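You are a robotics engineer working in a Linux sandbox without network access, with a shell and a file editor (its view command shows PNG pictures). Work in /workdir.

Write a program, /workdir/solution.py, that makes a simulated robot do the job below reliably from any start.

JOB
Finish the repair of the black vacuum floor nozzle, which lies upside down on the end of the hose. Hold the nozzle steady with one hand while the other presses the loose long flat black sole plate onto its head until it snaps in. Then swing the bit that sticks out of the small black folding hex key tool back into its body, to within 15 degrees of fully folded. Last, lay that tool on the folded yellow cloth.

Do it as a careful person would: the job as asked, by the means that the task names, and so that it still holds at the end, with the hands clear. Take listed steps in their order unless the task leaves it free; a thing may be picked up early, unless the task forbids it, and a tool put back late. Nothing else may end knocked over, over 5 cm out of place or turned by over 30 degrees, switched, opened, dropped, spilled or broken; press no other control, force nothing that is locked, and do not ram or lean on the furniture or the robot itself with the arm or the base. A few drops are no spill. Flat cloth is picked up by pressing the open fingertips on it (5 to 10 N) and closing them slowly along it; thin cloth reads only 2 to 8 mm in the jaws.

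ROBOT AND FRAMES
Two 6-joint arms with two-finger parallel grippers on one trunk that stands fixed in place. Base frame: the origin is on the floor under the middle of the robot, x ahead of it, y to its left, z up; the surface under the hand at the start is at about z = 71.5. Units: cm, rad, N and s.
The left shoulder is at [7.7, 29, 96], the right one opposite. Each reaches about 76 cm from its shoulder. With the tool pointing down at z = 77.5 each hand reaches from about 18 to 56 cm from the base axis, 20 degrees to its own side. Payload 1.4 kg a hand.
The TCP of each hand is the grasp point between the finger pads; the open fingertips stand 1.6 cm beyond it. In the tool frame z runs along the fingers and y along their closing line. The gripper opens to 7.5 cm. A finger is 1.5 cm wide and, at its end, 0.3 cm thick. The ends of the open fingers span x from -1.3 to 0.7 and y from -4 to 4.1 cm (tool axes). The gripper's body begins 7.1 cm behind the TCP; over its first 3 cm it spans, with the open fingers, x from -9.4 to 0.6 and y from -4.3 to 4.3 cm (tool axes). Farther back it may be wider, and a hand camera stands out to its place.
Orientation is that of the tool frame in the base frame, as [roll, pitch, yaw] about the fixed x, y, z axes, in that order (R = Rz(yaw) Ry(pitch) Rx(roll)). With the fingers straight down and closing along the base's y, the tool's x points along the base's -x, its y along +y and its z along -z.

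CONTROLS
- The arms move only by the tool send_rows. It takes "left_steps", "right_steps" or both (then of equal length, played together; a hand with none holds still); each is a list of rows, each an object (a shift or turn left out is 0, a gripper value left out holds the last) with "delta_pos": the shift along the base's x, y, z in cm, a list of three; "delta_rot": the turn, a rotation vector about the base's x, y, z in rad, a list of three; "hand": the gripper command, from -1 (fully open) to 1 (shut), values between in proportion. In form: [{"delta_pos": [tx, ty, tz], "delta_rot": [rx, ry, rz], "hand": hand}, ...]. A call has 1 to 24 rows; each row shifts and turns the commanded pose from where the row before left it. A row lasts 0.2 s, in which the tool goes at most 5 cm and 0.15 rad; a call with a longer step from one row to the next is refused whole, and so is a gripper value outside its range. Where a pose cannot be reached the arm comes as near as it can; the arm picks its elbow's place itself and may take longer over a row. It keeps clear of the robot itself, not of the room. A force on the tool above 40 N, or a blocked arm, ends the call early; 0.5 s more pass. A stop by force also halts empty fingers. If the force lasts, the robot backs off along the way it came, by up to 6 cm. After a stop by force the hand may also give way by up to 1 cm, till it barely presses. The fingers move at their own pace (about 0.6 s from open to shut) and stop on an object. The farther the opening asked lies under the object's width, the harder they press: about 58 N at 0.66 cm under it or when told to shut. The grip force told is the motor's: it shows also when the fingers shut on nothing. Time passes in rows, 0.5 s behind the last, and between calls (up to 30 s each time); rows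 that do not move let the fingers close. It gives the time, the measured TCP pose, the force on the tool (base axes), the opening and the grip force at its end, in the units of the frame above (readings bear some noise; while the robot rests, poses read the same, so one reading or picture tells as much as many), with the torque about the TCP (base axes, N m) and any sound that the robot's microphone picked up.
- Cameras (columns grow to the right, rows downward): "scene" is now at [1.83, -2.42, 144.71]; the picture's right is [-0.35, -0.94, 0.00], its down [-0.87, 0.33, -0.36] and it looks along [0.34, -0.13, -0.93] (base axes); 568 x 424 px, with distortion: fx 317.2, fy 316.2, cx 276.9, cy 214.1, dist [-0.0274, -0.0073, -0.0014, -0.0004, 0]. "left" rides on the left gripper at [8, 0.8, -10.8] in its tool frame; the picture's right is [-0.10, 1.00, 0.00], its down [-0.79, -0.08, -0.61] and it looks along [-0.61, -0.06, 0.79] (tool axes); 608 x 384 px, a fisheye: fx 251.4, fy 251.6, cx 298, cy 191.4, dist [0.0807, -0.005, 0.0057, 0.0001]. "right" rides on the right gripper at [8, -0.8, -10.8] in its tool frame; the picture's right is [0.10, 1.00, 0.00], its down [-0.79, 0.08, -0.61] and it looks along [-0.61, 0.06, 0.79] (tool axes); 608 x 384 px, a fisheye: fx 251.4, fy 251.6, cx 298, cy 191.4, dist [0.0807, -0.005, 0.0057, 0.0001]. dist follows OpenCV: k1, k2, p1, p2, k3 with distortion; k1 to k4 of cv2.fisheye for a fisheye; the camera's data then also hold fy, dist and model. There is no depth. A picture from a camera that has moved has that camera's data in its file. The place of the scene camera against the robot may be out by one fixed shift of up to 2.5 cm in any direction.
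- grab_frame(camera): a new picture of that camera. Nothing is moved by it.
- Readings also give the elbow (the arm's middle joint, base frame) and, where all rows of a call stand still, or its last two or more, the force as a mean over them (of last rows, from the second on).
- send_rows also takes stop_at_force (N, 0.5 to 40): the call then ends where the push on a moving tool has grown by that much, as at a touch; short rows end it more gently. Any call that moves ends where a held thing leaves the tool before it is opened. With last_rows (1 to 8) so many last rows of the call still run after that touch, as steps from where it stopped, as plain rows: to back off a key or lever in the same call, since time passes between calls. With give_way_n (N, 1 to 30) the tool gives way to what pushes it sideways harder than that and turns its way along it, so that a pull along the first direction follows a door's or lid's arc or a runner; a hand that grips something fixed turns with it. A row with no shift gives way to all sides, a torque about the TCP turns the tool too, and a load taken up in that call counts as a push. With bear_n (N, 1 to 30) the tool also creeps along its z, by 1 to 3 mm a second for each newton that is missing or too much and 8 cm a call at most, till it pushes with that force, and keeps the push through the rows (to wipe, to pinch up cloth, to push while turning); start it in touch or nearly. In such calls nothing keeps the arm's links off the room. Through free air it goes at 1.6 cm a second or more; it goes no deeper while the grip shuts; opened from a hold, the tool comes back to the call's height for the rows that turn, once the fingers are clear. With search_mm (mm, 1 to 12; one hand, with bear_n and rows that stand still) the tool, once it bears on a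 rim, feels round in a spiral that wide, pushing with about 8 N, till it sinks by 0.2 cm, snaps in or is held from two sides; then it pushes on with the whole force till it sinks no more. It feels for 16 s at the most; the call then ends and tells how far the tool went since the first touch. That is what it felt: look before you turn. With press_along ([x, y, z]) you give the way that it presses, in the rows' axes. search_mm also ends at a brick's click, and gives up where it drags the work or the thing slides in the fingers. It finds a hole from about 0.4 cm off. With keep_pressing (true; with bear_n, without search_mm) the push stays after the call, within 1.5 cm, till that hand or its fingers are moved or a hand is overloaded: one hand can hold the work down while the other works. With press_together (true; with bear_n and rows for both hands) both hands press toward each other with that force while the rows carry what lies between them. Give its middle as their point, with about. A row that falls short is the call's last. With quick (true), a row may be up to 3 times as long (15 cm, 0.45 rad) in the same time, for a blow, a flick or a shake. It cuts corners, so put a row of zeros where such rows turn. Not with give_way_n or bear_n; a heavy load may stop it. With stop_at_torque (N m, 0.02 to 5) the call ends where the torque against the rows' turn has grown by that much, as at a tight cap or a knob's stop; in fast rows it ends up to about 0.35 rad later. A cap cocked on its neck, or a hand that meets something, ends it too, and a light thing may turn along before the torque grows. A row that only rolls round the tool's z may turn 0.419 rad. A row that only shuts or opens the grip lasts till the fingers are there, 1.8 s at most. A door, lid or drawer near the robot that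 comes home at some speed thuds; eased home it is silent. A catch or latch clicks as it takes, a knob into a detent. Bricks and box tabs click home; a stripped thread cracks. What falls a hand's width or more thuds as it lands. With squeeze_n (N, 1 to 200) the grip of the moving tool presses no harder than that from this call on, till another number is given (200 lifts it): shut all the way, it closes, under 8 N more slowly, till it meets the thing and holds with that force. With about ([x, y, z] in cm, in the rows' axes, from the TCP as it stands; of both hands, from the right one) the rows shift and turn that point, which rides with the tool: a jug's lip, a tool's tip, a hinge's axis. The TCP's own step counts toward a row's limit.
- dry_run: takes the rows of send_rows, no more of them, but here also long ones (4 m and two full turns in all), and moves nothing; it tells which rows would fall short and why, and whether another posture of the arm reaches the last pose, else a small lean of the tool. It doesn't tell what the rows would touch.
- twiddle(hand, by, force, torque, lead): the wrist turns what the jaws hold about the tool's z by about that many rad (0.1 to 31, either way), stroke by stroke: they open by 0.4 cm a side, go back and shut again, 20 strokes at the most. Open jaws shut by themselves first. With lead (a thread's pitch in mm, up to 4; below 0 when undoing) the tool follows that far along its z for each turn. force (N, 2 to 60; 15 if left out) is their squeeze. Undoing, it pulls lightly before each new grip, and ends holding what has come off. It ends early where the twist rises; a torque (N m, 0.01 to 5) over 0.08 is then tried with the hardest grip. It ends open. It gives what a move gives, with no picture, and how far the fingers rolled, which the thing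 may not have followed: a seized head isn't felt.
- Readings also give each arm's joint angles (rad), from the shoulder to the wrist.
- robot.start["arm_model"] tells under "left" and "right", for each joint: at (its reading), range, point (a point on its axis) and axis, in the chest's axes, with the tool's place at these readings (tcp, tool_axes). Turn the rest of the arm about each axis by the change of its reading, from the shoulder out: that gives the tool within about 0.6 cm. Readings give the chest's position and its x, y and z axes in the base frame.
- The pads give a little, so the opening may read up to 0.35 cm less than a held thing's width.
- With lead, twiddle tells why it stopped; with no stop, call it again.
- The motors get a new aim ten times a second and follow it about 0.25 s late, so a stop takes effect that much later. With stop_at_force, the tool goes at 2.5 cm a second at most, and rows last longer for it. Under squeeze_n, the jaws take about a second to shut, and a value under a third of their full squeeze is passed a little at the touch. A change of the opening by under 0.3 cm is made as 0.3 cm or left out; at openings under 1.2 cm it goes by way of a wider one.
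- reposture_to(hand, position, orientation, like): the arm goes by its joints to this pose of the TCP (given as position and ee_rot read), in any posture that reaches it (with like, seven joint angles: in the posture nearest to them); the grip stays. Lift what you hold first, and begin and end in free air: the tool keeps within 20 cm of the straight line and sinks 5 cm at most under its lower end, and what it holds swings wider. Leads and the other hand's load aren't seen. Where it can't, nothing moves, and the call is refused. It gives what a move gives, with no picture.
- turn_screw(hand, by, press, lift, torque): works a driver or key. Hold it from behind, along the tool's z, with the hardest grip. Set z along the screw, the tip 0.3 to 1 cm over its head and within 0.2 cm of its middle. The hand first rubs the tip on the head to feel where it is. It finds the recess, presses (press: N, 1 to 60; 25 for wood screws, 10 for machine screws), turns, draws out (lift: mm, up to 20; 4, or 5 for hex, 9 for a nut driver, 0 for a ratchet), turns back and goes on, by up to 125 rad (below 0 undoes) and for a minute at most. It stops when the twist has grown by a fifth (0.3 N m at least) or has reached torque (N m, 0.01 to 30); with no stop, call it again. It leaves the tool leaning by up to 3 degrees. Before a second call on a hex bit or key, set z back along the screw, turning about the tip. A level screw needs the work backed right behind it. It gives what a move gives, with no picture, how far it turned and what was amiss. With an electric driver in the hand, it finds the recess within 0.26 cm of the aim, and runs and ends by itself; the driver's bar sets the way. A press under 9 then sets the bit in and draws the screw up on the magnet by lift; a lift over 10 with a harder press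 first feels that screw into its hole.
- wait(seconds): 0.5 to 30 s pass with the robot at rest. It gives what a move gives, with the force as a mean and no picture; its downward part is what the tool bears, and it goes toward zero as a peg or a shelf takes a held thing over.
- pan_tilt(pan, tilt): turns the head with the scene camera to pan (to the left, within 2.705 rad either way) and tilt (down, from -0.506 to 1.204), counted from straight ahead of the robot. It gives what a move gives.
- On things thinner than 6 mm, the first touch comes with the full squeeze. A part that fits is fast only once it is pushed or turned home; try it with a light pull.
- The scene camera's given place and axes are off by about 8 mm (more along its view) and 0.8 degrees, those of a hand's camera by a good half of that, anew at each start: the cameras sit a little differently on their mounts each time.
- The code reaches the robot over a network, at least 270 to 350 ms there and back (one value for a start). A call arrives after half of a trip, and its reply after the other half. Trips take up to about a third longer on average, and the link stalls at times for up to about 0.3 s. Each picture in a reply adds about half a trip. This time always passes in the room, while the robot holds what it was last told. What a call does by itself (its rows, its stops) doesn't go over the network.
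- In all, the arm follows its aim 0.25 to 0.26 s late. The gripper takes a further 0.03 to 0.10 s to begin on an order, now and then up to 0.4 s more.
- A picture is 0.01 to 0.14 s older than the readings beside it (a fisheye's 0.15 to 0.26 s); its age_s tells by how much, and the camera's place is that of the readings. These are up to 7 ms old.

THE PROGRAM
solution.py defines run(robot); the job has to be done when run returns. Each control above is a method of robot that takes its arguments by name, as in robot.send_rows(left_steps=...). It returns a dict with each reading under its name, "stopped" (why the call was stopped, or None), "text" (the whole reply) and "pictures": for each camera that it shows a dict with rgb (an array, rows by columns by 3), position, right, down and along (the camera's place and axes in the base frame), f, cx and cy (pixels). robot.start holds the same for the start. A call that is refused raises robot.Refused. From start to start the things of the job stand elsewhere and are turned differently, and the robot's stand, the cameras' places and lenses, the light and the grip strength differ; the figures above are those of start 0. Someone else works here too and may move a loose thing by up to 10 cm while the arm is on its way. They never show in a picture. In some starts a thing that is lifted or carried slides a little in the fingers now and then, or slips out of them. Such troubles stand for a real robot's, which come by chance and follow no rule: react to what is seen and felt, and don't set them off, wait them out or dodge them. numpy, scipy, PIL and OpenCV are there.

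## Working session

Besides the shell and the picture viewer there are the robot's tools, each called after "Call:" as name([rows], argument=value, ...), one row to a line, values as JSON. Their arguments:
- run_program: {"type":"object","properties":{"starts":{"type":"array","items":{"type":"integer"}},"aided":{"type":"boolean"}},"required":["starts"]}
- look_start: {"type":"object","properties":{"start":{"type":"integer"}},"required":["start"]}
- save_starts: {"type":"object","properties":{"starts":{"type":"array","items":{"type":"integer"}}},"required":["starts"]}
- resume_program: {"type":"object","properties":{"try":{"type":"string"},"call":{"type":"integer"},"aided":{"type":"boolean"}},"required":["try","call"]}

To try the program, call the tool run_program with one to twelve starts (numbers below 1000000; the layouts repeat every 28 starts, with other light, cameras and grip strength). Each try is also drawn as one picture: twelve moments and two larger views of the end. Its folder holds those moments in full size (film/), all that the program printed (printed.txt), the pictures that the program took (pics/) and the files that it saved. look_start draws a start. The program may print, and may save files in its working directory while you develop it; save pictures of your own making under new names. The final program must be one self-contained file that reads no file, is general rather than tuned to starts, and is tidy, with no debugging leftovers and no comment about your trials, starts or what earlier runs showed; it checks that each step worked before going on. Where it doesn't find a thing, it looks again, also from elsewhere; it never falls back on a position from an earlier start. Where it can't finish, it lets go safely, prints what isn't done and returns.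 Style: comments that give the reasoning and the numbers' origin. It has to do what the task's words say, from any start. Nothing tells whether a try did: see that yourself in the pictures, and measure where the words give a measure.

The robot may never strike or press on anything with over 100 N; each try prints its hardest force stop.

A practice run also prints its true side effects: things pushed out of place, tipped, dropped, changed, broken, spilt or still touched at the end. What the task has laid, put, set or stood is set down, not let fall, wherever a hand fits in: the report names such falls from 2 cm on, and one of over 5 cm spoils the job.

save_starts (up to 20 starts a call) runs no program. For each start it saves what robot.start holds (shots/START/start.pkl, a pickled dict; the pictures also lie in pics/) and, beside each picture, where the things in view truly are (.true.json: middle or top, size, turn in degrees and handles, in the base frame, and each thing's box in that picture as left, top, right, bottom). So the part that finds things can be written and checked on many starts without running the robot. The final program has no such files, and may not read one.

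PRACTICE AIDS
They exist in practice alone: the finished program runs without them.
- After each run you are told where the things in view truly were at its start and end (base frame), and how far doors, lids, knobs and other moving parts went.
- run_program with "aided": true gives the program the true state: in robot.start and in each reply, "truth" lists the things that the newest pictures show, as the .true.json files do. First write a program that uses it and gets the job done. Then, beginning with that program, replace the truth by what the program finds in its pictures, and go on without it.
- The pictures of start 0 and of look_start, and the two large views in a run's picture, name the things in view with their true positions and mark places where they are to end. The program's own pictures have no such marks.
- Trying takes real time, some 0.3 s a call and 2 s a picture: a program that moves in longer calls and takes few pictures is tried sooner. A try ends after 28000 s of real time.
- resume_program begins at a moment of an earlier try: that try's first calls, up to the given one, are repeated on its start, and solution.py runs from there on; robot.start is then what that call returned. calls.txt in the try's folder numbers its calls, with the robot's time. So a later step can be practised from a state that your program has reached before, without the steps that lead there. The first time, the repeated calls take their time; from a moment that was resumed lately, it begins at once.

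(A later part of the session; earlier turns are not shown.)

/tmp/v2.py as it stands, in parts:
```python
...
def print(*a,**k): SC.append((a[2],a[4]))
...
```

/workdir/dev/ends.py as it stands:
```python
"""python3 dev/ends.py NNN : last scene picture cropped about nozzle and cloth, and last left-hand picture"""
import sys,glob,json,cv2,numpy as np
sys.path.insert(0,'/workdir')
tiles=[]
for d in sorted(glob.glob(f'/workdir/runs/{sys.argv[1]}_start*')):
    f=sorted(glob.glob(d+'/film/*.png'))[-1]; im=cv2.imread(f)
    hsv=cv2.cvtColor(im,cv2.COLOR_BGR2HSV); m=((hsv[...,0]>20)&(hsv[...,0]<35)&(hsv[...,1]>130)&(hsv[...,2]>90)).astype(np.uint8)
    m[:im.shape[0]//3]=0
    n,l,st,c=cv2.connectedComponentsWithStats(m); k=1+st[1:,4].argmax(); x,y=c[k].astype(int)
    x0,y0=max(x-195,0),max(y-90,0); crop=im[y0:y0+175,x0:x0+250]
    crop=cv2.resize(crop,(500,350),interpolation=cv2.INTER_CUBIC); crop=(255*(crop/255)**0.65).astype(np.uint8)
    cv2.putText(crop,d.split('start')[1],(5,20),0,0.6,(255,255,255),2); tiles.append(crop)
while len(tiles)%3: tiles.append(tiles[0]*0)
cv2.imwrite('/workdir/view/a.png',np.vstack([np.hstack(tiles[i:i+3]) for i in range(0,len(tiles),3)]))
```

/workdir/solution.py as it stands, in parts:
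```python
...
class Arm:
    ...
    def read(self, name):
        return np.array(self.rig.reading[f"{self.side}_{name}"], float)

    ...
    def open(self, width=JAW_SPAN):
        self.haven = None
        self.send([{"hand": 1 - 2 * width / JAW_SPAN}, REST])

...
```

Call:
run_program(starts=[71095,71096,71097,71098,71099,71100,71101,71102,71103])

```text
start 71095: the program ran to its end; ended at 340 s after 216 calls; force stops 0; side effects: none; picture: runs/088_start71095/film.png
truly, at the start (base frame, cm): vacuum floor nozzle middle [45.2, 2.1, 73.5], turned 105.0 degrees; nozzle head middle [53.7, 6.5, 72.8], turned to 0.0 degrees (shut -14.0, open 14.0); fold-out cross-head bit middle [53.1, -23.9, 72.5], turned to 178.0 degrees (shut 0.0, open 180.0); folding hex key tool middle [55.6, -19.3, 72.6], turned 153.0 degrees; folded cleaning cloth middle [39.6, -24.0, 72.5], turned -135.0 degrees; near nozzle wheel middle [46.4, 6.9, 74.4], turned to 0.0 degrees (shut 0.0, open 360.0); vacuum hose handle middle [30.8, -9.4, 73.4], turned 105.0 degrees; far nozzle wheel middle [51.4, -0.5, 74.4], turned to 0.0 degrees (shut 0.0, open 360.0); plastic chip middle [15.2, -22.7, 71.6], turned -165.0 degrees; nozzle sole plate middle [63.0, 14.9, 72.0], turned -135.0 degrees; steel parts dish middle [44.2, -40.7, 72.3], turned -131.0 degrees
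truly, at the end (base frame, cm): vacuum floor nozzle middle [45.2, 2.4, 73.5], turned 105.0 degrees; nozzle head middle [53.6, 6.8, 72.8], turned to 0.0 degrees (shut -14.0, open 14.0); folding hex key tool middle [40.2, -23.9, 74.6], turned -72.0 degrees; folded cleaning cloth middle [39.7, -24.2, 72.5], turned -135.0 degrees; six millimetre hex key middle [38.3, -25.1, 74.7], turned to 0.2 degrees (shut 0.0, open 180.0); five millimetre hex key middle [38.1, -24.3, 74.7], turned to 0.2 degrees (shut 0.0, open 180.0); steel parts dish middle [44.2, -40.7, 72.3], turned -131.0 degrees; four millimetre hex key middle [37.9, -23.6, 74.7], turned to 0.2 degrees (shut 0.0, open 180.0); vacuum hose handle middle [30.8, -9.2, 73.4], turned 106.0 degrees; near nozzle wheel middle [46.3, 7.2, 74.4], turned to 0.0 degrees (shut 0.0, open 360.0)
truly, parts that move: nozzle head turns from -14 (shut) to 14 (open) degrees: 0 at the start, 0 to 0.1 on the way, 0 at the end; fold-out cross-head bit turns from 0 (shut) to 180 (open) degrees: 178 at the start, 12.4 to 178.4 on the way, 12.5 at the end; near nozzle wheel turns from 0 (shut) to 360 (open) degrees: 0 at the start, 0 to 0 on the way, 0 at the end; far nozzle wheel turns from 0 (shut) to 360 (open) degrees: 0 at the start, 0 to 0 on the way, 0 at the end; two millimetre hex key turns from 0 (shut) to 180 (open) degrees: 0 at the start, 0 to 0.1 on the way, 0.1 at the end; six millimetre hex key turns from 0 (shut) to 180 (open) degrees: 0 at the start, 0 to 0.2 on the way, 0.2 at the end; five millimetre hex key turns from 0 (shut) to 180 (open) degrees: 0 at the start, 0 to 0.2 on the way, 0.2 at the end; four millimetre hex key turns from 0 (shut) to 180 (open) degrees: 0 at the start, 0 to 0.2 on the way, 0.2 at the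 end
Done: the sole plate is snapped in, and the folded tool lies on the cloth.

start 71096: the program ran to its end; ended at 456 s after 287 calls; force stops 0; side effects: none; picture: runs/088_start71096/film.png
truly, at the start (base frame, cm): vacuum floor nozzle middle [45.2, 2.1, 73.5], turned 105.0 degrees; nozzle head middle [53.7, 6.5, 72.8], turned to 0.0 degrees (shut -14.0, open 14.0); fold-out cross-head bit middle [49.9, -14.4, 72.5], turned to 178.0 degrees (shut 0.0, open 180.0); folding hex key tool middle [54.3, -17.4, 72.6], turned 58.0 degrees; folded cleaning cloth middle [39.6, -24.0, 72.5], turned -135.0 degrees; steel parts dish middle [44.2, -40.7, 72.3], turned -131.0 degrees; two millimetre hex key middle [52.0, -17.0, 72.6], turned to 0.0 degrees (shut 0.0, open 180.0); vacuum hose handle middle [30.8, -9.4, 73.4], turned 105.0 degrees; six millimetre hex key middle [56.4, -18.0, 72.7], turned to 0.0 degrees (shut 0.0, open 180.0); plastic chip middle [15.2, -22.7, 71.6], turned -165.0 degrees; far nozzle wheel middle [51.4, -0.5, 74.4], turned to 0.0 degrees (shut 0.0, open 360.0); black hand vacuum plug middle [71.1, -28.6, 73.4], turned 110.0 degrees; near nozzle wheel middle [46.4, 6.9, 74.4], turned to 0.0 degrees (shut 0.0, open 360.0)
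truly, at the end (base frame, cm): vacuum floor nozzle middle [45.0, 2.9, 73.5], turned 106.0 degrees; nozzle head middle [53.4, 7.4, 72.8], turned to -0.0 degrees (shut -14.0, open 14.0); fold-out cross-head bit middle [36.0, -24.5, 74.3], turned to 12.9 degrees (shut 0.0, open 180.0); folding hex key tool middle [37.4, -24.4, 74.6], turned 101.0 degrees; folded cleaning cloth middle [39.6, -23.7, 72.5], turned -135.0 degrees; two millimetre hex key middle [35.5, -25.7, 74.7], turned to 0.2 degrees (shut 0.0, open 180.0); steel parts dish middle [44.2, -40.7, 72.3], turned -131.0 degrees; three millimetre hex key middle [35.2, -23.9, 74.7], turned to 0.2 degrees (shut 0.0, open 180.0); five millimetre hex key middle [39.5, -24.3, 74.7], turned to 0.2 degrees (shut 0.0, open 180.0); six millimetre hex key middle [39.4, -23.4, 74.7], turned to 0.2 degrees (shut 0.0, open 180.0); vacuum hose handle middle [30.7, -8.9, 73.4], turned 106.0 degrees; near nozzle wheel middle [46.1, 7.7, 74.4], turned to 0.0 degrees (shut 0.0, open 360.0)
truly, parts that move: nozzle head turns from -14 (shut) to 14 (open) degrees: 0 at the start, -0.1 to 0.1 on the way, -0 at the end; fold-out cross-head bit turns from 0 (shut) to 180 (open) degrees: 178 at the start, 12.8 to 180 on the way, 12.9 at the end; two millimetre hex key turns from 0 (shut) to 180 (open) degrees: 0 at the start, 0 to 0.2 on the way, 0.2 at the end; six millimetre hex key turns from 0 (shut) to 180 (open) degrees: 0 at the start, 0 to 0.2 on the way, 0.2 at the end; far nozzle wheel turns from 0 (shut) to 360 (open) degrees: 0 at the start, 0 to 0 on the way, 0 at the end; near nozzle wheel turns from 0 (shut) to 360 (open) degrees: 0 at the start, 0 to 0 on the way, 0 at the end; three millimetre hex key turns from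 0 (shut) to 180 (open) degrees: 0 at the start, 0 to 0.2 on the way, 0.2 at the end; fan speed knob turns from 0 (shut) to 100 (open) degrees: 0 at the start, 0 to 0 on the way, 0 at the end
snapping the sole plate in: stopped in row 2 (left hand): the held thing left the tool; the commanded pose is now the measured one
Done: the sole plate is snapped in, and the folded tool lies on the cloth.

start 71097: the program ran to its end; ended at 455 s after 278 calls; force stops 0; side effects: none; picture: runs/088_start71097/film.png
truly, at the start (base frame, cm): vacuum floor nozzle middle [45.2, 2.1, 73.5], turned 105.0 degrees; nozzle head middle [53.7, 6.5, 72.8], turned to 0.0 degrees (shut -14.0, open 14.0); fold-out cross-head bit middle [58.7, -17.9, 72.5], turned to 178.0 degrees (shut 0.0, open 180.0); folding hex key tool middle [56.2, -13.2, 72.6], turned -150.0 degrees; folded cleaning cloth middle [39.6, -24.0, 72.5], turned -135.0 degrees; vacuum hose handle middle [30.8, -9.4, 73.4], turned 105.0 degrees; near nozzle wheel middle [46.4, 6.9, 74.4], turned to 0.0 degrees (shut 0.0, open 360.0); plastic chip middle [15.2, -22.7, 71.6], turned -165.0 degrees; steel parts dish middle [44.2, -40.7, 72.3], turned -131.0 degrees; far nozzle wheel middle [51.4, -0.5, 74.4], turned to 0.0 degrees (shut 0.0, open 360.0); five millimetre hex key middle [55.4, -11.3, 72.7], turned to 0.0 degrees (shut 0.0, open 180.0); nozzle sole plate middle [63.0, 14.9, 72.0], turned -135.0 degrees; black hand vacuum plug middle [71.1, -28.6, 73.4], turned 110.0 degrees
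truly, at the end (base frame, cm): vacuum floor nozzle middle [45.3, 2.1, 73.5], turned 105.0 degrees; nozzle head middle [53.8, 6.5, 72.8], turned to -0.0 degrees (shut -14.0, open 14.0); folding hex key tool middle [39.1, -24.2, 74.6], turned -79.0 degrees; folded cleaning cloth middle [39.6, -24.0, 72.5], turned -135.0 degrees; six millimetre hex key middle [37.2, -25.2, 74.6], turned to 2.9 degrees (shut 0.0, open 180.0); five millimetre hex key middle [37.0, -24.3, 74.6], turned to 2.6 degrees (shut 0.0, open 180.0); steel parts dish middle [44.2, -40.7, 72.3], turned -131.0 degrees; four millimetre hex key middle [36.9, -23.6, 74.6], turned to 4.0 degrees (shut 0.0, open 180.0); vacuum hose handle middle [30.9, -9.4, 73.4], turned 105.0 degrees
truly, parts that move: nozzle head turns from -14 (shut) to 14 (open) degrees: 0 at the start, 0 to 0.2 on the way, -0 at the end; fold-out cross-head bit turns from 0 (shut) to 180 (open) degrees: 178 at the start, 10.4 to 179.9 on the way, 10.5 at the end; near nozzle wheel turns from 0 (shut) to 360 (open) degrees: 0 at the start, 0 to 0 on the way, 0 at the end; far nozzle wheel turns from 0 (shut) to 360 (open) degrees: 0 at the start, 0 to 0 on the way, 0 at the end; five millimetre hex key turns from 0 (shut) to 180 (open) degrees: 0 at the start, 0 to 2.6 on the way, 2.6 at the end; fan speed knob turns from 0 (shut) to 100 (open) degrees: 0 at the start, 0 to 0 on the way, 0 at the end; four millimetre hex key turns from 0 (shut) to 180 (open) degrees: 0 at the start, 0 to 4 on the way, 4 at the end; six millimetre hex key turns from 0 (shut) to 180 (open) degrees: 0 at the start, 0 to 2.9 on the way, 2.9 at the end
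laying the tool on the cloth: stopped in row 2 (right hand): the held thing left the tool; the commanded pose is now the measured one
laying the tool on the cloth: stopped in row 2 (right hand): the held thing left the tool; the commanded pose is now the measured one
Done: the sole plate is snapped in, and the folded tool lies on the cloth.

start 71098: the program ran to its end; ended at 393 s after 235 calls; force stops 0; side effects: none; picture: runs/088_start71098/film.png
truly, at the start (base frame, cm): vacuum floor nozzle middle [48.8, -1.5, 73.5], turned 105.0 degrees; nozzle head middle [57.2, 2.9, 72.8], turned to 0.0 degrees (shut -14.0, open 14.0); fold-out cross-head bit middle [51.7, -20.1, 72.5], turned to 178.0 degrees (shut 0.0, open 180.0); folding hex key tool middle [56.8, -18.8, 72.6], turned 106.0 degrees; folded cleaning cloth middle [43.1, -27.6, 72.5], turned -135.0 degrees; vacuum hose handle middle [34.3, -13.0, 73.4], turned 105.0 degrees; near nozzle wheel middle [49.9, 3.4, 74.4], turned to 0.0 degrees (shut 0.0, open 360.0); far nozzle wheel middle [54.9, -4.0, 74.4], turned to 0.0 degrees (shut 0.0, open 360.0); steel parts dish middle [47.7, -44.2, 72.3], turned -131.0 degrees
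truly, at the end (base frame, cm): vacuum floor nozzle middle [48.7, -1.2, 73.5], turned 105.0 degrees; nozzle head middle [57.2, 3.3, 72.8], turned to -0.0 degrees (shut -14.0, open 14.0); fold-out cross-head bit middle [41.0, -27.5, 74.3], turned to 12.8 degrees (shut 0.0, open 180.0); folding hex key tool middle [42.4, -27.5, 74.6], turned 98.0 degrees; folded cleaning cloth middle [43.1, -27.4, 72.5], turned -135.0 degrees; three millimetre hex key middle [40.2, -26.8, 74.7], turned to 0.2 degrees (shut 0.0, open 180.0); steel parts dish middle [47.7, -44.2, 72.3], turned -131.0 degrees; vacuum hose handle middle [34.3, -12.8, 73.4], turned 106.0 degrees; plastic chip middle [33.0, -4.8, 71.6], turned -165.0 degrees
truly, parts that move: nozzle head turns from -14 (shut) to 14 (open) degrees: 0 at the start, 0 to 0 on the way, -0 at the end; fold-out cross-head bit turns from 0 (shut) to 180 (open) degrees: 178 at the start, 12.7 to 180 on the way, 12.8 at the end; near nozzle wheel turns from 0 (shut) to 360 (open) degrees: 0 at the start, 0 to 0 on the way, 0 at the end; far nozzle wheel turns from 0 (shut) to 360 (open) degrees: 0 at the start, 0 to 0 on the way, 0 at the end; two millimetre hex key turns from 0 (shut) to 180 (open) degrees: 0 at the start, 0 to 0.2 on the way, 0.2 at the end; five millimetre hex key turns from 0 (shut) to 180 (open) degrees: 0 at the start, 0 to 0.2 on the way, 0.2 at the end; hand vacuum switch turns from -11 (shut) to 11 (open) degrees: -11 at the start, -11 to -11 on the way, -11 at the end; three millimetre hex key turns from 0 (shut) to 180 (open) degrees: 0 at the start, 0 to 0.2 on the way, 0.2 at the end
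Done: the sole plate is snapped in, and the folded tool lies on the cloth.

start 71099: the program ran to its end; ended at 314 s after 202 calls; force stops 0; side effects: none; picture: runs/088_start71099/film.png
truly, at the start (base frame, cm): vacuum floor nozzle middle [45.2, 2.1, 73.5], turned 105.0 degrees; nozzle head middle [53.7, 6.5, 72.8], turned to 0.0 degrees (shut -14.0, open 14.0); folding hex key tool middle [54.7, -12.9, 72.6], turned -51.0 degrees; folded cleaning cloth middle [39.6, -24.0, 72.5], turned -135.0 degrees; near nozzle wheel middle [46.4, 6.9, 74.4], turned to 0.0 degrees (shut 0.0, open 360.0); vacuum hose handle middle [30.8, -9.4, 73.4], turned 105.0 degrees; five millimetre hex key middle [52.9, -14.0, 72.7], turned to 0.0 degrees (shut 0.0, open 180.0); plastic chip middle [15.2, -22.7, 71.6], turned -165.0 degrees; far nozzle wheel middle [51.4, -0.5, 74.4], turned to 0.0 degrees (shut 0.0, open 360.0); six millimetre hex key middle [53.4, -14.7, 72.7], turned to 0.0 degrees (shut 0.0, open 180.0); steel parts dish middle [44.2, -40.7, 72.3], turned -131.0 degrees; nozzle sole plate middle [63.0, 14.9, 72.0], turned -135.0 degrees; black hand vacuum plug middle [71.1, -28.6, 73.4], turned 110.0 degrees; hand vacuum dust cup middle [75.1, 10.9, 76.8], turned -140.0 degrees; clear-handled screwdriver middle [76.3, 17.2, 72.0], turned -144.0 degrees
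truly, at the end (base frame, cm): vacuum floor nozzle middle [45.3, 2.1, 73.5], turned 105.0 degrees; nozzle head middle [53.8, 6.5, 72.8], turned to -0.0 degrees (shut -14.0, open 14.0); fold-out cross-head bit middle [41.0, -24.9, 74.3], turned to 12.0 degrees (shut 0.0, open 180.0); folding hex key tool middle [39.6, -24.9, 74.6], turned -80.0 degrees; folded cleaning cloth middle [39.7, -24.4, 72.5], turned -135.0 degrees; six millimetre hex key middle [37.6, -25.8, 74.7], turned to 0.1 degrees (shut 0.0, open 180.0); five millimetre hex key middle [37.4, -25.0, 74.7], turned to 0.1 degrees (shut 0.0, open 180.0); four millimetre hex key middle [37.3, -24.3, 74.7], turned to 0.1 degrees (shut 0.0, open 180.0); steel parts dish middle [44.2, -40.7, 72.3], turned -131.0 degrees; vacuum hose handle middle [30.8, -9.4, 73.4], turned 105.0 degrees
truly, parts that move: nozzle head turns from -14 (shut) to 14 (open) degrees: 0 at the start, 0 to 0 on the way, -0 at the end; near nozzle wheel turns from 0 (shut) to 360 (open) degrees: 0 at the start, 0 to 0 on the way, 0 at the end; five millimetre hex key turns from 0 (shut) to 180 (open) degrees: 0 at the start, 0 to 0.1 on the way, 0.1 at the end; far nozzle wheel turns from 0 (shut) to 360 (open) degrees: 0 at the start, 0 to 0 on the way, 0 at the end; six millimetre hex key turns from 0 (shut) to 180 (open) degrees: 0 at the start, 0 to 0.1 on the way, 0.1 at the end; fold-out cross-head bit turns from 0 (shut) to 180 (open) degrees: 178 at the start, 11.9 to 180 on the way, 12 at the end; hand vacuum switch turns from -11 (shut) to 11 (open) degrees: -11 at the start, -11 to -11 on the way, -11 at the end; four millimetre hex key turns from 0 (shut) to 180 (open) degrees: 0 at the start, 0 to 0.1 on the way, 0.1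 at the end
Done: the sole plate is snapped in, and the folded tool lies on the cloth.

start 71100: the program ran to its end; ended at 462 s after 294 calls; force stops 0; side effects: none; picture: runs/088_start71100/film.png
truly, at the start (base frame, cm): vacuum floor nozzle middle [35.5, -1.5, 73.5], turned 150.0 degrees; nozzle head middle [38.4, 7.6, 72.8], turned to 0.0 degrees (shut -14.0, open 14.0); folding hex key tool middle [51.6, -6.8, 72.6], turned 0.0 degrees; folded cleaning cloth middle [50.0, -24.0, 72.5], turned -90.0 degrees; vacuum hose handle middle [33.4, -19.9, 73.4], turned 150.0 degrees; near nozzle wheel middle [32.9, 2.7, 74.4], turned to 0.0 degrees (shut 0.0, open 360.0); far nozzle wheel middle [41.7, 1.0, 74.4], turned to 0.0 degrees (shut 0.0, open 360.0); nozzle sole plate middle [39.0, 20.1, 72.0], turned -90.0 degrees; hand vacuum switch middle [58.9, 25.0, 86.4], turned to -11.0 degrees (shut -11.0, open 11.0); hand vacuum dust cup middle [50.4, 25.8, 76.8], turned -95.0 degrees; fan speed knob middle [53.0, 39.4, 97.5], turned to 0.0 degrees (shut 0.0, open 100.0); clear-handled screwdriver middle [46.8, 31.1, 72.0], turned -99.0 degrees; fan front grille middle [54.5, 45.2, 87.0], turned -91.0 degrees; silver hand vacuum middle [66.7, 24.3, 79.7], turned -95.0 degrees; fan rotor middle [58.7, 45.2, 87.0], turned to -0.0 degrees (shut 0.0, open 360.0); black-handled paint brush middle [46.0, 43.7, 72.1], turned -89.0 degrees
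truly, at the end (base frame, cm): vacuum floor nozzle middle [35.5, -1.4, 73.5], turned 150.0 degrees; nozzle head middle [38.4, 7.7, 72.8], turned to -0.0 degrees (shut -14.0, open 14.0); fold-out cross-head bit middle [51.9, -24.0, 74.3], turned to 12.4 degrees (shut 0.0, open 180.0); folding hex key tool middle [50.5, -23.9, 74.6], turned -85.0 degrees; folded cleaning cloth middle [50.0, -24.0, 72.5], turned -90.0 degrees; fan speed knob middle [53.0, 39.4, 97.5], turned to 0.0 degrees (shut 0.0, open 100.0); fan front grille middle [54.5, 45.2, 87.0], turned -91.0 degrees; black dusting brush attachment middle [43.2, 49.9, 73.4], turned -86.0 degrees; clear-handled screwdriver middle [46.8, 31.1, 72.0], turned -99.0 degrees; black-handled paint brush middle [46.0, 43.7, 72.1], turned -89.0 degrees; vacuum hose handle middle [33.4, -19.8, 73.4], turned 150.0 degrees; fan rotor middle [58.7, 45.2, 87.0], turned to -0.0 degrees (shut 0.0, open 360.0); six millimetre hex key middle [48.5, -24.7, 74.7], turned to 0.2 degrees (shut 0.0, open 180.0); five millimetre hex key middle [48.4, -23.8, 74.7], turned to 0.2 degrees (shut 0.0, open 180.0); yellow desk fan middle [60.2, 45.1, 86.2], turned -91.0 degrees; four millimetre hex key middle [48.3, -23.1, 74.7], turned to 0.2 degrees (shut 0.0, open 180.0)
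truly, parts that move: nozzle head turns from -14 (shut) to 14 (open) degrees: 0 at the start, -0.2 to 0 on the way, -0 at the end; near nozzle wheel turns from 0 (shut) to 360 (open) degrees: 0 at the start, 0 to 0 on the way, 0 at the end; far nozzle wheel turns from 0 (shut) to 360 (open) degrees: 0 at the start, 0 to 0 on the way, 0 at the end; hand vacuum switch turns from -11 (shut) to 11 (open) degrees: -11 at the start, -11 to -11 on the way, -11 at the end; fan speed knob turns from 0 (shut) to 100 (open) degrees: 0 at the start, 0 to 0 on the way, 0 at the end; fan rotor turns from 0 (shut) to 360 (open) degrees: -0 at the start, -0 to -0 on the way, -0 at the end; fold-out cross-head bit turns from 0 (shut) to 180 (open) degrees: 178 at the start, 12.3 to 180 on the way, 12.4 at the end; four millimetre hex key turns from 0 (shut) to 180 (open) degrees: 0 at the start, 0 to 0.2 on the way, 0.2 at the end
Done: the sole plate is snapped in, and the folded tool lies on the cloth.

start 71101: the program ran to its end; ended at 414 s after 257 calls; force stops 0; side effects: none; picture: runs/088_start71101/film.png
truly, at the start (base frame, cm): vacuum floor nozzle middle [45.2, 2.1, 73.5], turned 105.0 degrees; nozzle head middle [53.7, 6.5, 72.8], turned to 0.0 degrees (shut -14.0, open 14.0); folding hex key tool middle [62.5, -10.3, 72.6], turned -11.0 degrees; folded cleaning cloth middle [39.6, -24.0, 72.5], turned -135.0 degrees; vacuum hose handle middle [30.8, -9.4, 73.4], turned 105.0 degrees; far nozzle wheel middle [51.4, -0.5, 74.4], turned to 0.0 degrees (shut 0.0, open 360.0); near nozzle wheel middle [46.4, 6.9, 74.4], turned to 0.0 degrees (shut 0.0, open 360.0); steel parts dish middle [44.2, -40.7, 72.3], turned -131.0 degrees
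truly, at the end (base frame, cm): vacuum floor nozzle middle [45.1, 2.5, 73.5], turned 105.0 degrees; nozzle head middle [53.5, 7.0, 72.8], turned to -0.0 degrees (shut -14.0, open 14.0); fold-out cross-head bit middle [36.9, -24.5, 74.3], turned to 13.0 degrees (shut 0.0, open 180.0); folding hex key tool middle [38.3, -24.5, 74.6], turned 101.0 degrees; folded cleaning cloth middle [39.6, -23.8, 72.5], turned -135.0 degrees; two millimetre hex key middle [36.4, -25.7, 74.7], turned to 0.2 degrees (shut 0.0, open 180.0); steel parts dish middle [44.2, -40.7, 72.3], turned -131.0 degrees; three millimetre hex key middle [36.1, -23.9, 74.7], turned to 0.2 degrees (shut 0.0, open 180.0); six millimetre hex key middle [40.3, -23.5, 74.7], turned to 0.2 degrees (shut 0.0, open 180.0); vacuum hose handle middle [30.8, -9.1, 73.4], turned 106.0 degrees; near nozzle wheel middle [46.2, 7.4, 74.4], turned to 0.0 degrees (shut 0.0, open 360.0)
truly, parts that move: nozzle head turns from -14 (shut) to 14 (open) degrees: 0 at the start, 0 to 0 on the way, -0 at the end; far nozzle wheel turns from 0 (shut) to 360 (open) degrees: 0 at the start, 0 to 0 on the way, 0 at the end; near nozzle wheel turns from 0 (shut) to 360 (open) degrees: 0 at the start, 0 to 0 on the way, 0 at the end; fan speed knob turns from 0 (shut) to 100 (open) degrees: 0 at the start, 0 to 0 on the way, 0 at the end; fold-out cross-head bit turns from 0 (shut) to 180 (open) degrees: 178 at the start, 12.9 to 178.3 on the way, 13 at the end; three millimetre hex key turns from 0 (shut) to 180 (open) degrees: 0 at the start, 0 to 0.2 on the way, 0.2 at the end; five millimetre hex key turns from 0 (shut) to 180 (open) degrees: 0 at the start, 0 to 0.2 on the way, 0.2 at the end; six millimetre hex key turns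 from 0 (shut) to 180 (open) degrees: 0 at the start, 0 to 0.2 on the way, 0.2 at the end
Done: the sole plate is snapped in, and the folded tool lies on the cloth.

start 71102: the program ran to its end; ended at 403 s after 248 calls; force stops 0; side effects: none; picture: runs/088_start71102/film.png
truly, at the start (base frame, cm): vacuum floor nozzle middle [45.2, 2.1, 73.5], turned 105.0 degrees; nozzle head middle [53.7, 6.5, 72.8], turned to 0.0 degrees (shut -14.0, open 14.0); folding hex key tool middle [58.9, -13.8, 72.6], turned -172.0 degrees; folded cleaning cloth middle [39.6, -24.0, 72.5], turned -135.0 degrees; near nozzle wheel middle [46.4, 6.9, 74.4], turned to 0.0 degrees (shut 0.0, open 360.0); vacuum hose handle middle [30.8, -9.4, 73.4], turned 105.0 degrees; far nozzle wheel middle [51.4, -0.5, 74.4], turned to 0.0 degrees (shut 0.0, open 360.0); steel parts dish middle [44.2, -40.7, 72.3], turned -131.0 degrees; nozzle sole plate middle [63.0, 14.9, 72.0], turned -135.0 degrees
truly, at the end (base frame, cm): vacuum floor nozzle middle [45.2, 2.3, 73.5], turned 105.0 degrees; nozzle head middle [53.7, 6.7, 72.8], turned to -0.0 degrees (shut -14.0, open 14.0); fold-out cross-head bit middle [37.6, -24.8, 74.3], turned to 12.8 degrees (shut 0.0, open 180.0); folding hex key tool middle [39.0, -24.7, 74.6], turned 102.0 degrees; folded cleaning cloth middle [39.8, -24.7, 72.5], turned -135.0 degrees; three millimetre hex key middle [36.8, -24.2, 74.7], turned to 0.2 degrees (shut 0.0, open 180.0); steel parts dish middle [44.2, -40.7, 72.3], turned -131.0 degrees; four millimetre hex key middle [41.3, -25.2, 74.7], turned to 0.2 degrees (shut 0.0, open 180.0); five millimetre hex key middle [41.1, -24.6, 74.7], turned to 0.2 degrees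 (shut 0.0, open 180.0); six millimetre hex key middle [41.0, -23.7, 74.7], turned to 0.2 degrees (shut 0.0, open 180.0); vacuum hose handle middle [30.8, -9.2, 73.4], turned 105.0 degrees; near nozzle wheel middle [46.4, 7.2, 74.4], turned to 0.0 degrees (shut 0.0, open 360.0)
truly, parts that move: nozzle head turns from -14 (shut) to 14 (open) degrees: 0 at the start, 0 to 0 on the way, -0 at the end; near nozzle wheel turns from 0 (shut) to 360 (open) degrees: 0 at the start, 0 to 0 on the way, 0 at the end; far nozzle wheel turns from 0 (shut) to 360 (open) degrees: 0 at the start, 0 to 0 on the way, 0 at the end; fold-out cross-head bit turns from 0 (shut) to 180 (open) degrees: 178 at the start, 12.7 to 180 on the way, 12.8 at the end; six millimetre hex key turns from 0 (shut) to 180 (open) degrees: 0 at the start, 0 to 0.2 on the way, 0.2 at the end; five millimetre hex key turns from 0 (shut) to 180 (open) degrees: 0 at the start, 0 to 0.2 on the way, 0.2 at the end; four millimetre hex key turns from 0 (shut) to 180 (open) degrees: 0 at the start, 0 to 0.2 on the way, 0.2 at the end; two millimetre hex key turns from 0 (shut) to 180 (open) degrees: 0 at the start, 0 to 0.2 on the way, 0.2 at the end
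Done: the sole plate is snapped in, and the folded tool lies on the cloth.

start 71103: the program ran to its end; ended at 301 s after 188 calls; force stops 0; side effects: none; picture: runs/088_start71103/film.png
truly, at the start (base frame, cm): vacuum floor nozzle middle [41.7, -1.5, 73.5], turned 105.0 degrees; nozzle head middle [50.2, 2.9, 72.8], turned to 0.0 degrees (shut -14.0, open 14.0); fold-out cross-head bit middle [58.8, -12.8, 72.5], turned to 178.0 degrees (shut 0.0, open 180.0); folding hex key tool middle [54.7, -16.0, 72.6], turned -50.0 degrees; folded cleaning cloth middle [36.1, -27.6, 72.5], turned -135.0 degrees; vacuum hose handle middle [27.3, -13.0, 73.4], turned 105.0 degrees; far nozzle wheel middle [47.9, -4.0, 74.4], turned to 0.0 degrees (shut 0.0, open 360.0); near nozzle wheel middle [42.9, 3.4, 74.4], turned to 0.0 degrees (shut 0.0, open 360.0); steel parts dish middle [40.7, -44.2, 72.3], turned -131.0 degrees
truly, at the end (base frame, cm): vacuum floor nozzle middle [41.6, -1.1, 73.5], turned 105.0 degrees; nozzle head middle [50.0, 3.3, 72.8], turned to -0.0 degrees (shut -14.0, open 14.0); fold-out cross-head bit middle [33.5, -27.2, 74.3], turned to 12.8 degrees (shut 0.0, open 180.0); folding hex key tool middle [34.9, -27.3, 74.6], turned 94.0 degrees; folded cleaning cloth middle [36.1, -27.3, 72.5], turned -135.0 degrees; two millimetre hex key middle [32.9, -28.3, 74.7], turned to 0.1 degrees (shut 0.0, open 180.0); three millimetre hex key middle [32.8, -26.5, 74.7], turned to 0.1 degrees (shut 0.0, open 180.0); steel parts dish middle [40.7, -44.2, 72.3], turned -131.0 degrees; five millimetre hex key middle [37.0, -27.4, 74.7], turned to 0.1 degrees (shut 0.0, open 180.0); six millimetre hex key middle [37.0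, -26.5, 74.7], turned to 0.1 degrees (shut 0.0, open 180.0); vacuum hose handle middle [27.2, -12.7, 73.4], turned 106.0 degrees; plastic chip middle [25.9, -4.8, 71.6], turned -165.0 degrees
truly, parts that move: nozzle head turns from -14 (shut) to 14 (open) degrees: 0 at the start, 0 to 0 on the way, -0 at the end; fold-out cross-head bit turns from 0 (shut) to 180 (open) degrees: 178 at the start, 12.7 to 180 on the way, 12.8 at the end; far nozzle wheel turns from 0 (shut) to 360 (open) degrees: 0 at the start, 0 to 0 on the way, -0 at the end; near nozzle wheel turns from 0 (shut) to 360 (open) degrees: 0 at the start, 0 to 0 on the way, -0 at the end; six millimetre hex key turns from 0 (shut) to 180 (open) degrees: 0 at the start, 0 to 0.1 on the way, 0.1 at the end; fan speed knob turns from 0 (shut) to 100 (open) degrees: 0 at the start, 0 to 0 on the way, 0 at the end; four millimetre hex key turns from 0 (shut) to 180 (open) degrees: 0 at the start, 0 to 0.1 on the way, 0.1 at the end; five millimetre hex key turns from 0 (shut) to 180 (open) degrees: 0 at the start, 0 to 0.1 on the way, 0.1 at the end
Done: the sole plate is snapped in, and the folded tool lies on the cloth.
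```

```bash
cd /workdir && python3 dev/ends.py 087 && cp view/a.png view/b.png && python3 dev/ends.py 088 && md5sum solution.py /tmp/final_086.py runs/088_start71103/solution.py && grep -vH "^Done" runs/08[678]_*/printed.txt | cut -c1-150; grep -h "^Done" runs/08[678]_*/printed.txt | wc -l
```

```text
d3f1c5d81087b221154c313f284e531a  solution.py
d3f1c5d81087b221154c313f284e531a  /tmp/final_086.py
d3f1c5d81087b221154c313f284e531a  runs/088_start71103/solution.py
runs/086_start71078/printed.txt:folding the bit: stopped in row 5 (right hand): the held thing left the tool; the commanded pose is now the measured o
runs/086_start71078/printed.txt:folding the bit: stopped in row 6 (right hand): the held thing left the tool; the commanded pose is now the measured o
runs/086_start71080/printed.txt:snapping the sole plate in: stopped in row 4 (left hand): the held thing left the tool; the commanded pose is now the 
runs/086_start71080/printed.txt:laying the tool on the cloth: stopped in row 5 (right hand): the held thing left the tool; the commanded pose is now t
runs/086_start71081/printed.txt:folding the bit: the right hand does not see the hex key tool near [39. -5. 74.]
runs/086_start71082/printed.txt:folding the bit: stopped in row 2 (right hand): the held thing left the tool; the commanded pose is now the measured o
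runs/086_start71082/printed.txt:folding the bit: the right hand is held 1.1 cm off its goal
runs/087_start71086/printed.txt:laying the tool on the cloth: stopped in row 6 (right hand): the held thing left the tool; the commanded pose is now t
runs/087_start71088/printed.txt:snapping the sole plate in: stopped in row 1 (left hand): the force on the tool passed its limit at 40 N (the readings
runs/087_start71094/printed.txt:folding the bit: the bit still sticks out
runs/088_start71096/printed.txt:snapping the sole plate in: stopped in row 2 (left hand): the held thing left the tool; the commanded pose is now the 
runs/088_start71097/printed.txt:laying the tool on the cloth: stopped in row 2 (right hand): the held thing left the tool; the commanded pose is now t
runs/088_start71097/printed.txt:laying the tool on the cloth: stopped in row 2 (right hand): the held thing left the tool; the commanded pose is now t
28
```

View /workdir/view/b.png

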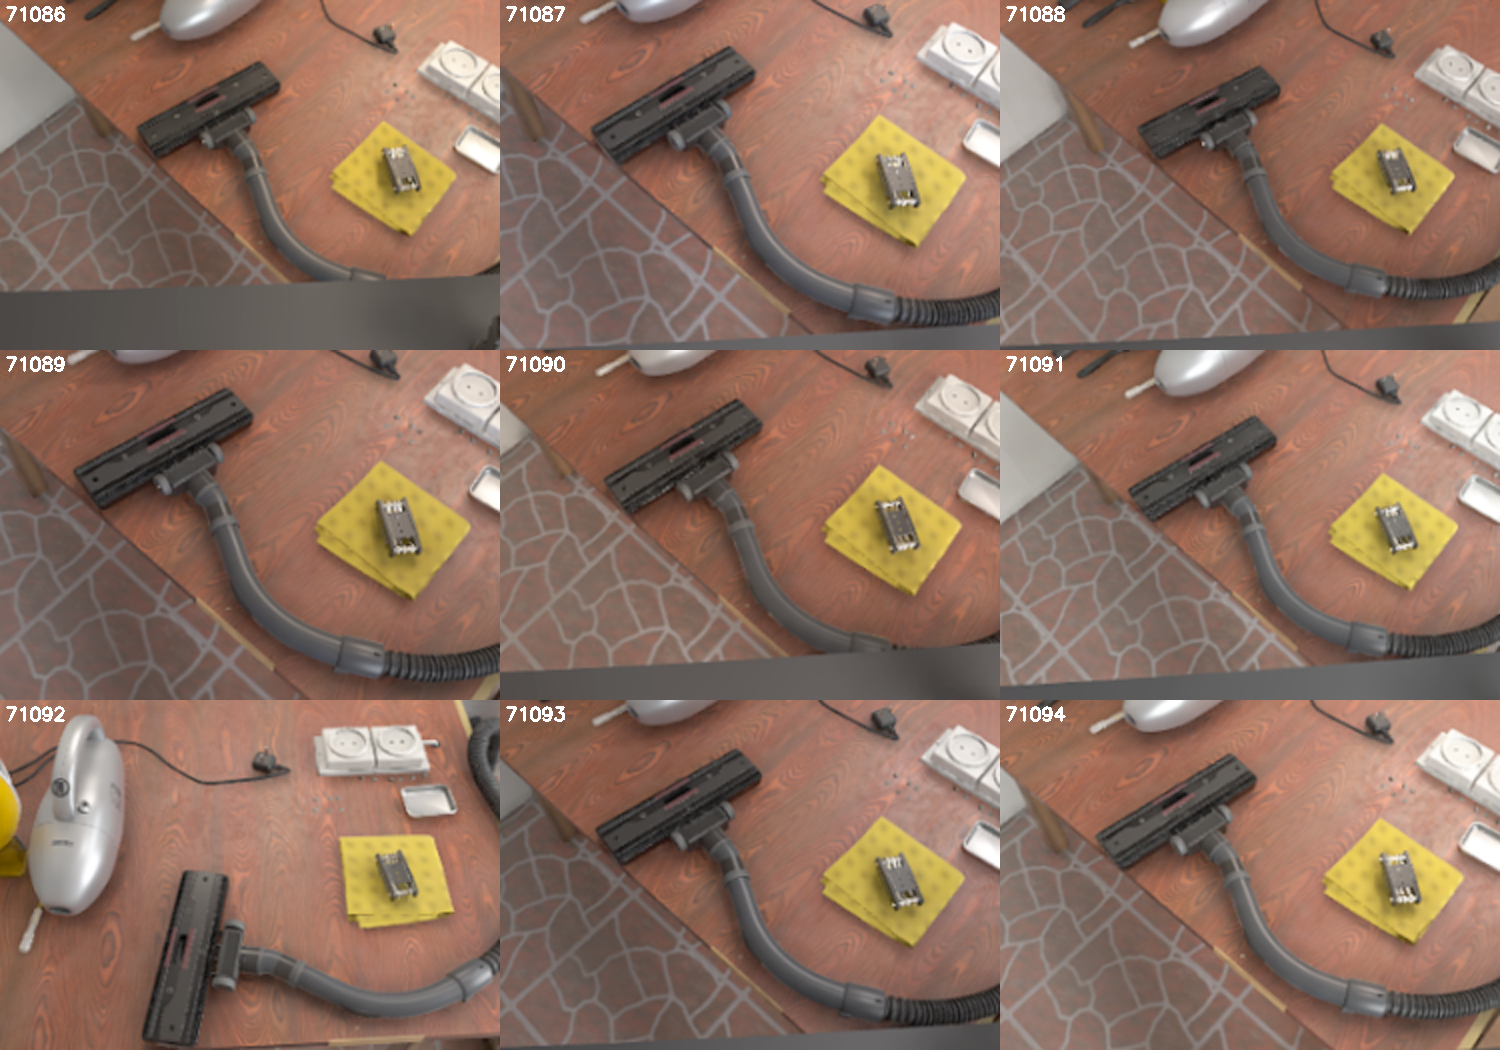

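View /workdir/view/a.png

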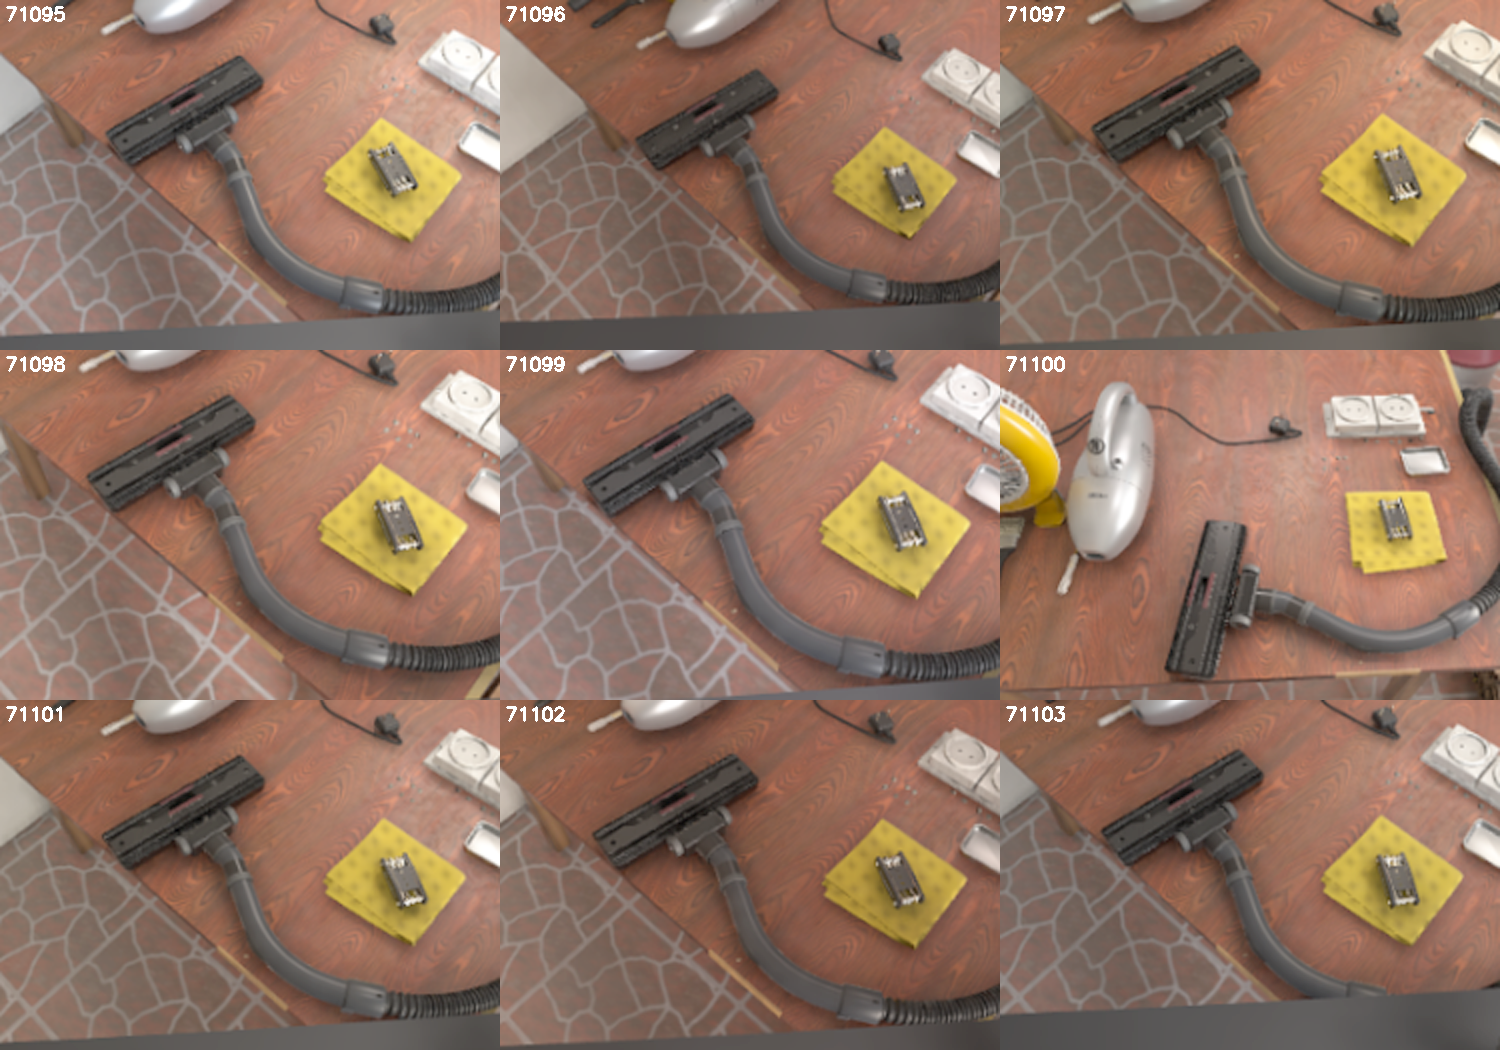

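```bash
cd /workdir && md5sum solution.py /tmp/final_086.py && python3 -c "import ast;ast.parse(open('solution.py').read());print('parses')" && grep -nE "truth|open\(|pickle|imwrite|\.save\(" solution.py | head
```

```text
d3f1c5d81087b221154c313f284e531a  solution.py
d3f1c5d81087b221154c313f284e531a  /tmp/final_086.py
parses
282:    def open(self, width=JAW_SPAN):
749:    arm.open(min(arm.width + 1, JAW_SPAN))  # no wider, as a finger may stand in a slot or beside a wheel
769:    arm.open()
877:    hand.open()
948:    hand.open(hand.width + 0.85)  # a wider opening would brush a wheel
994:    hand.open(3.2)
1004:    hand.open(hand.width + 0.6)
1013:    hand.open(6.3)  # wide enough to see between the fingers
1064:    hand.open()
1084:            rig.right.open()
```

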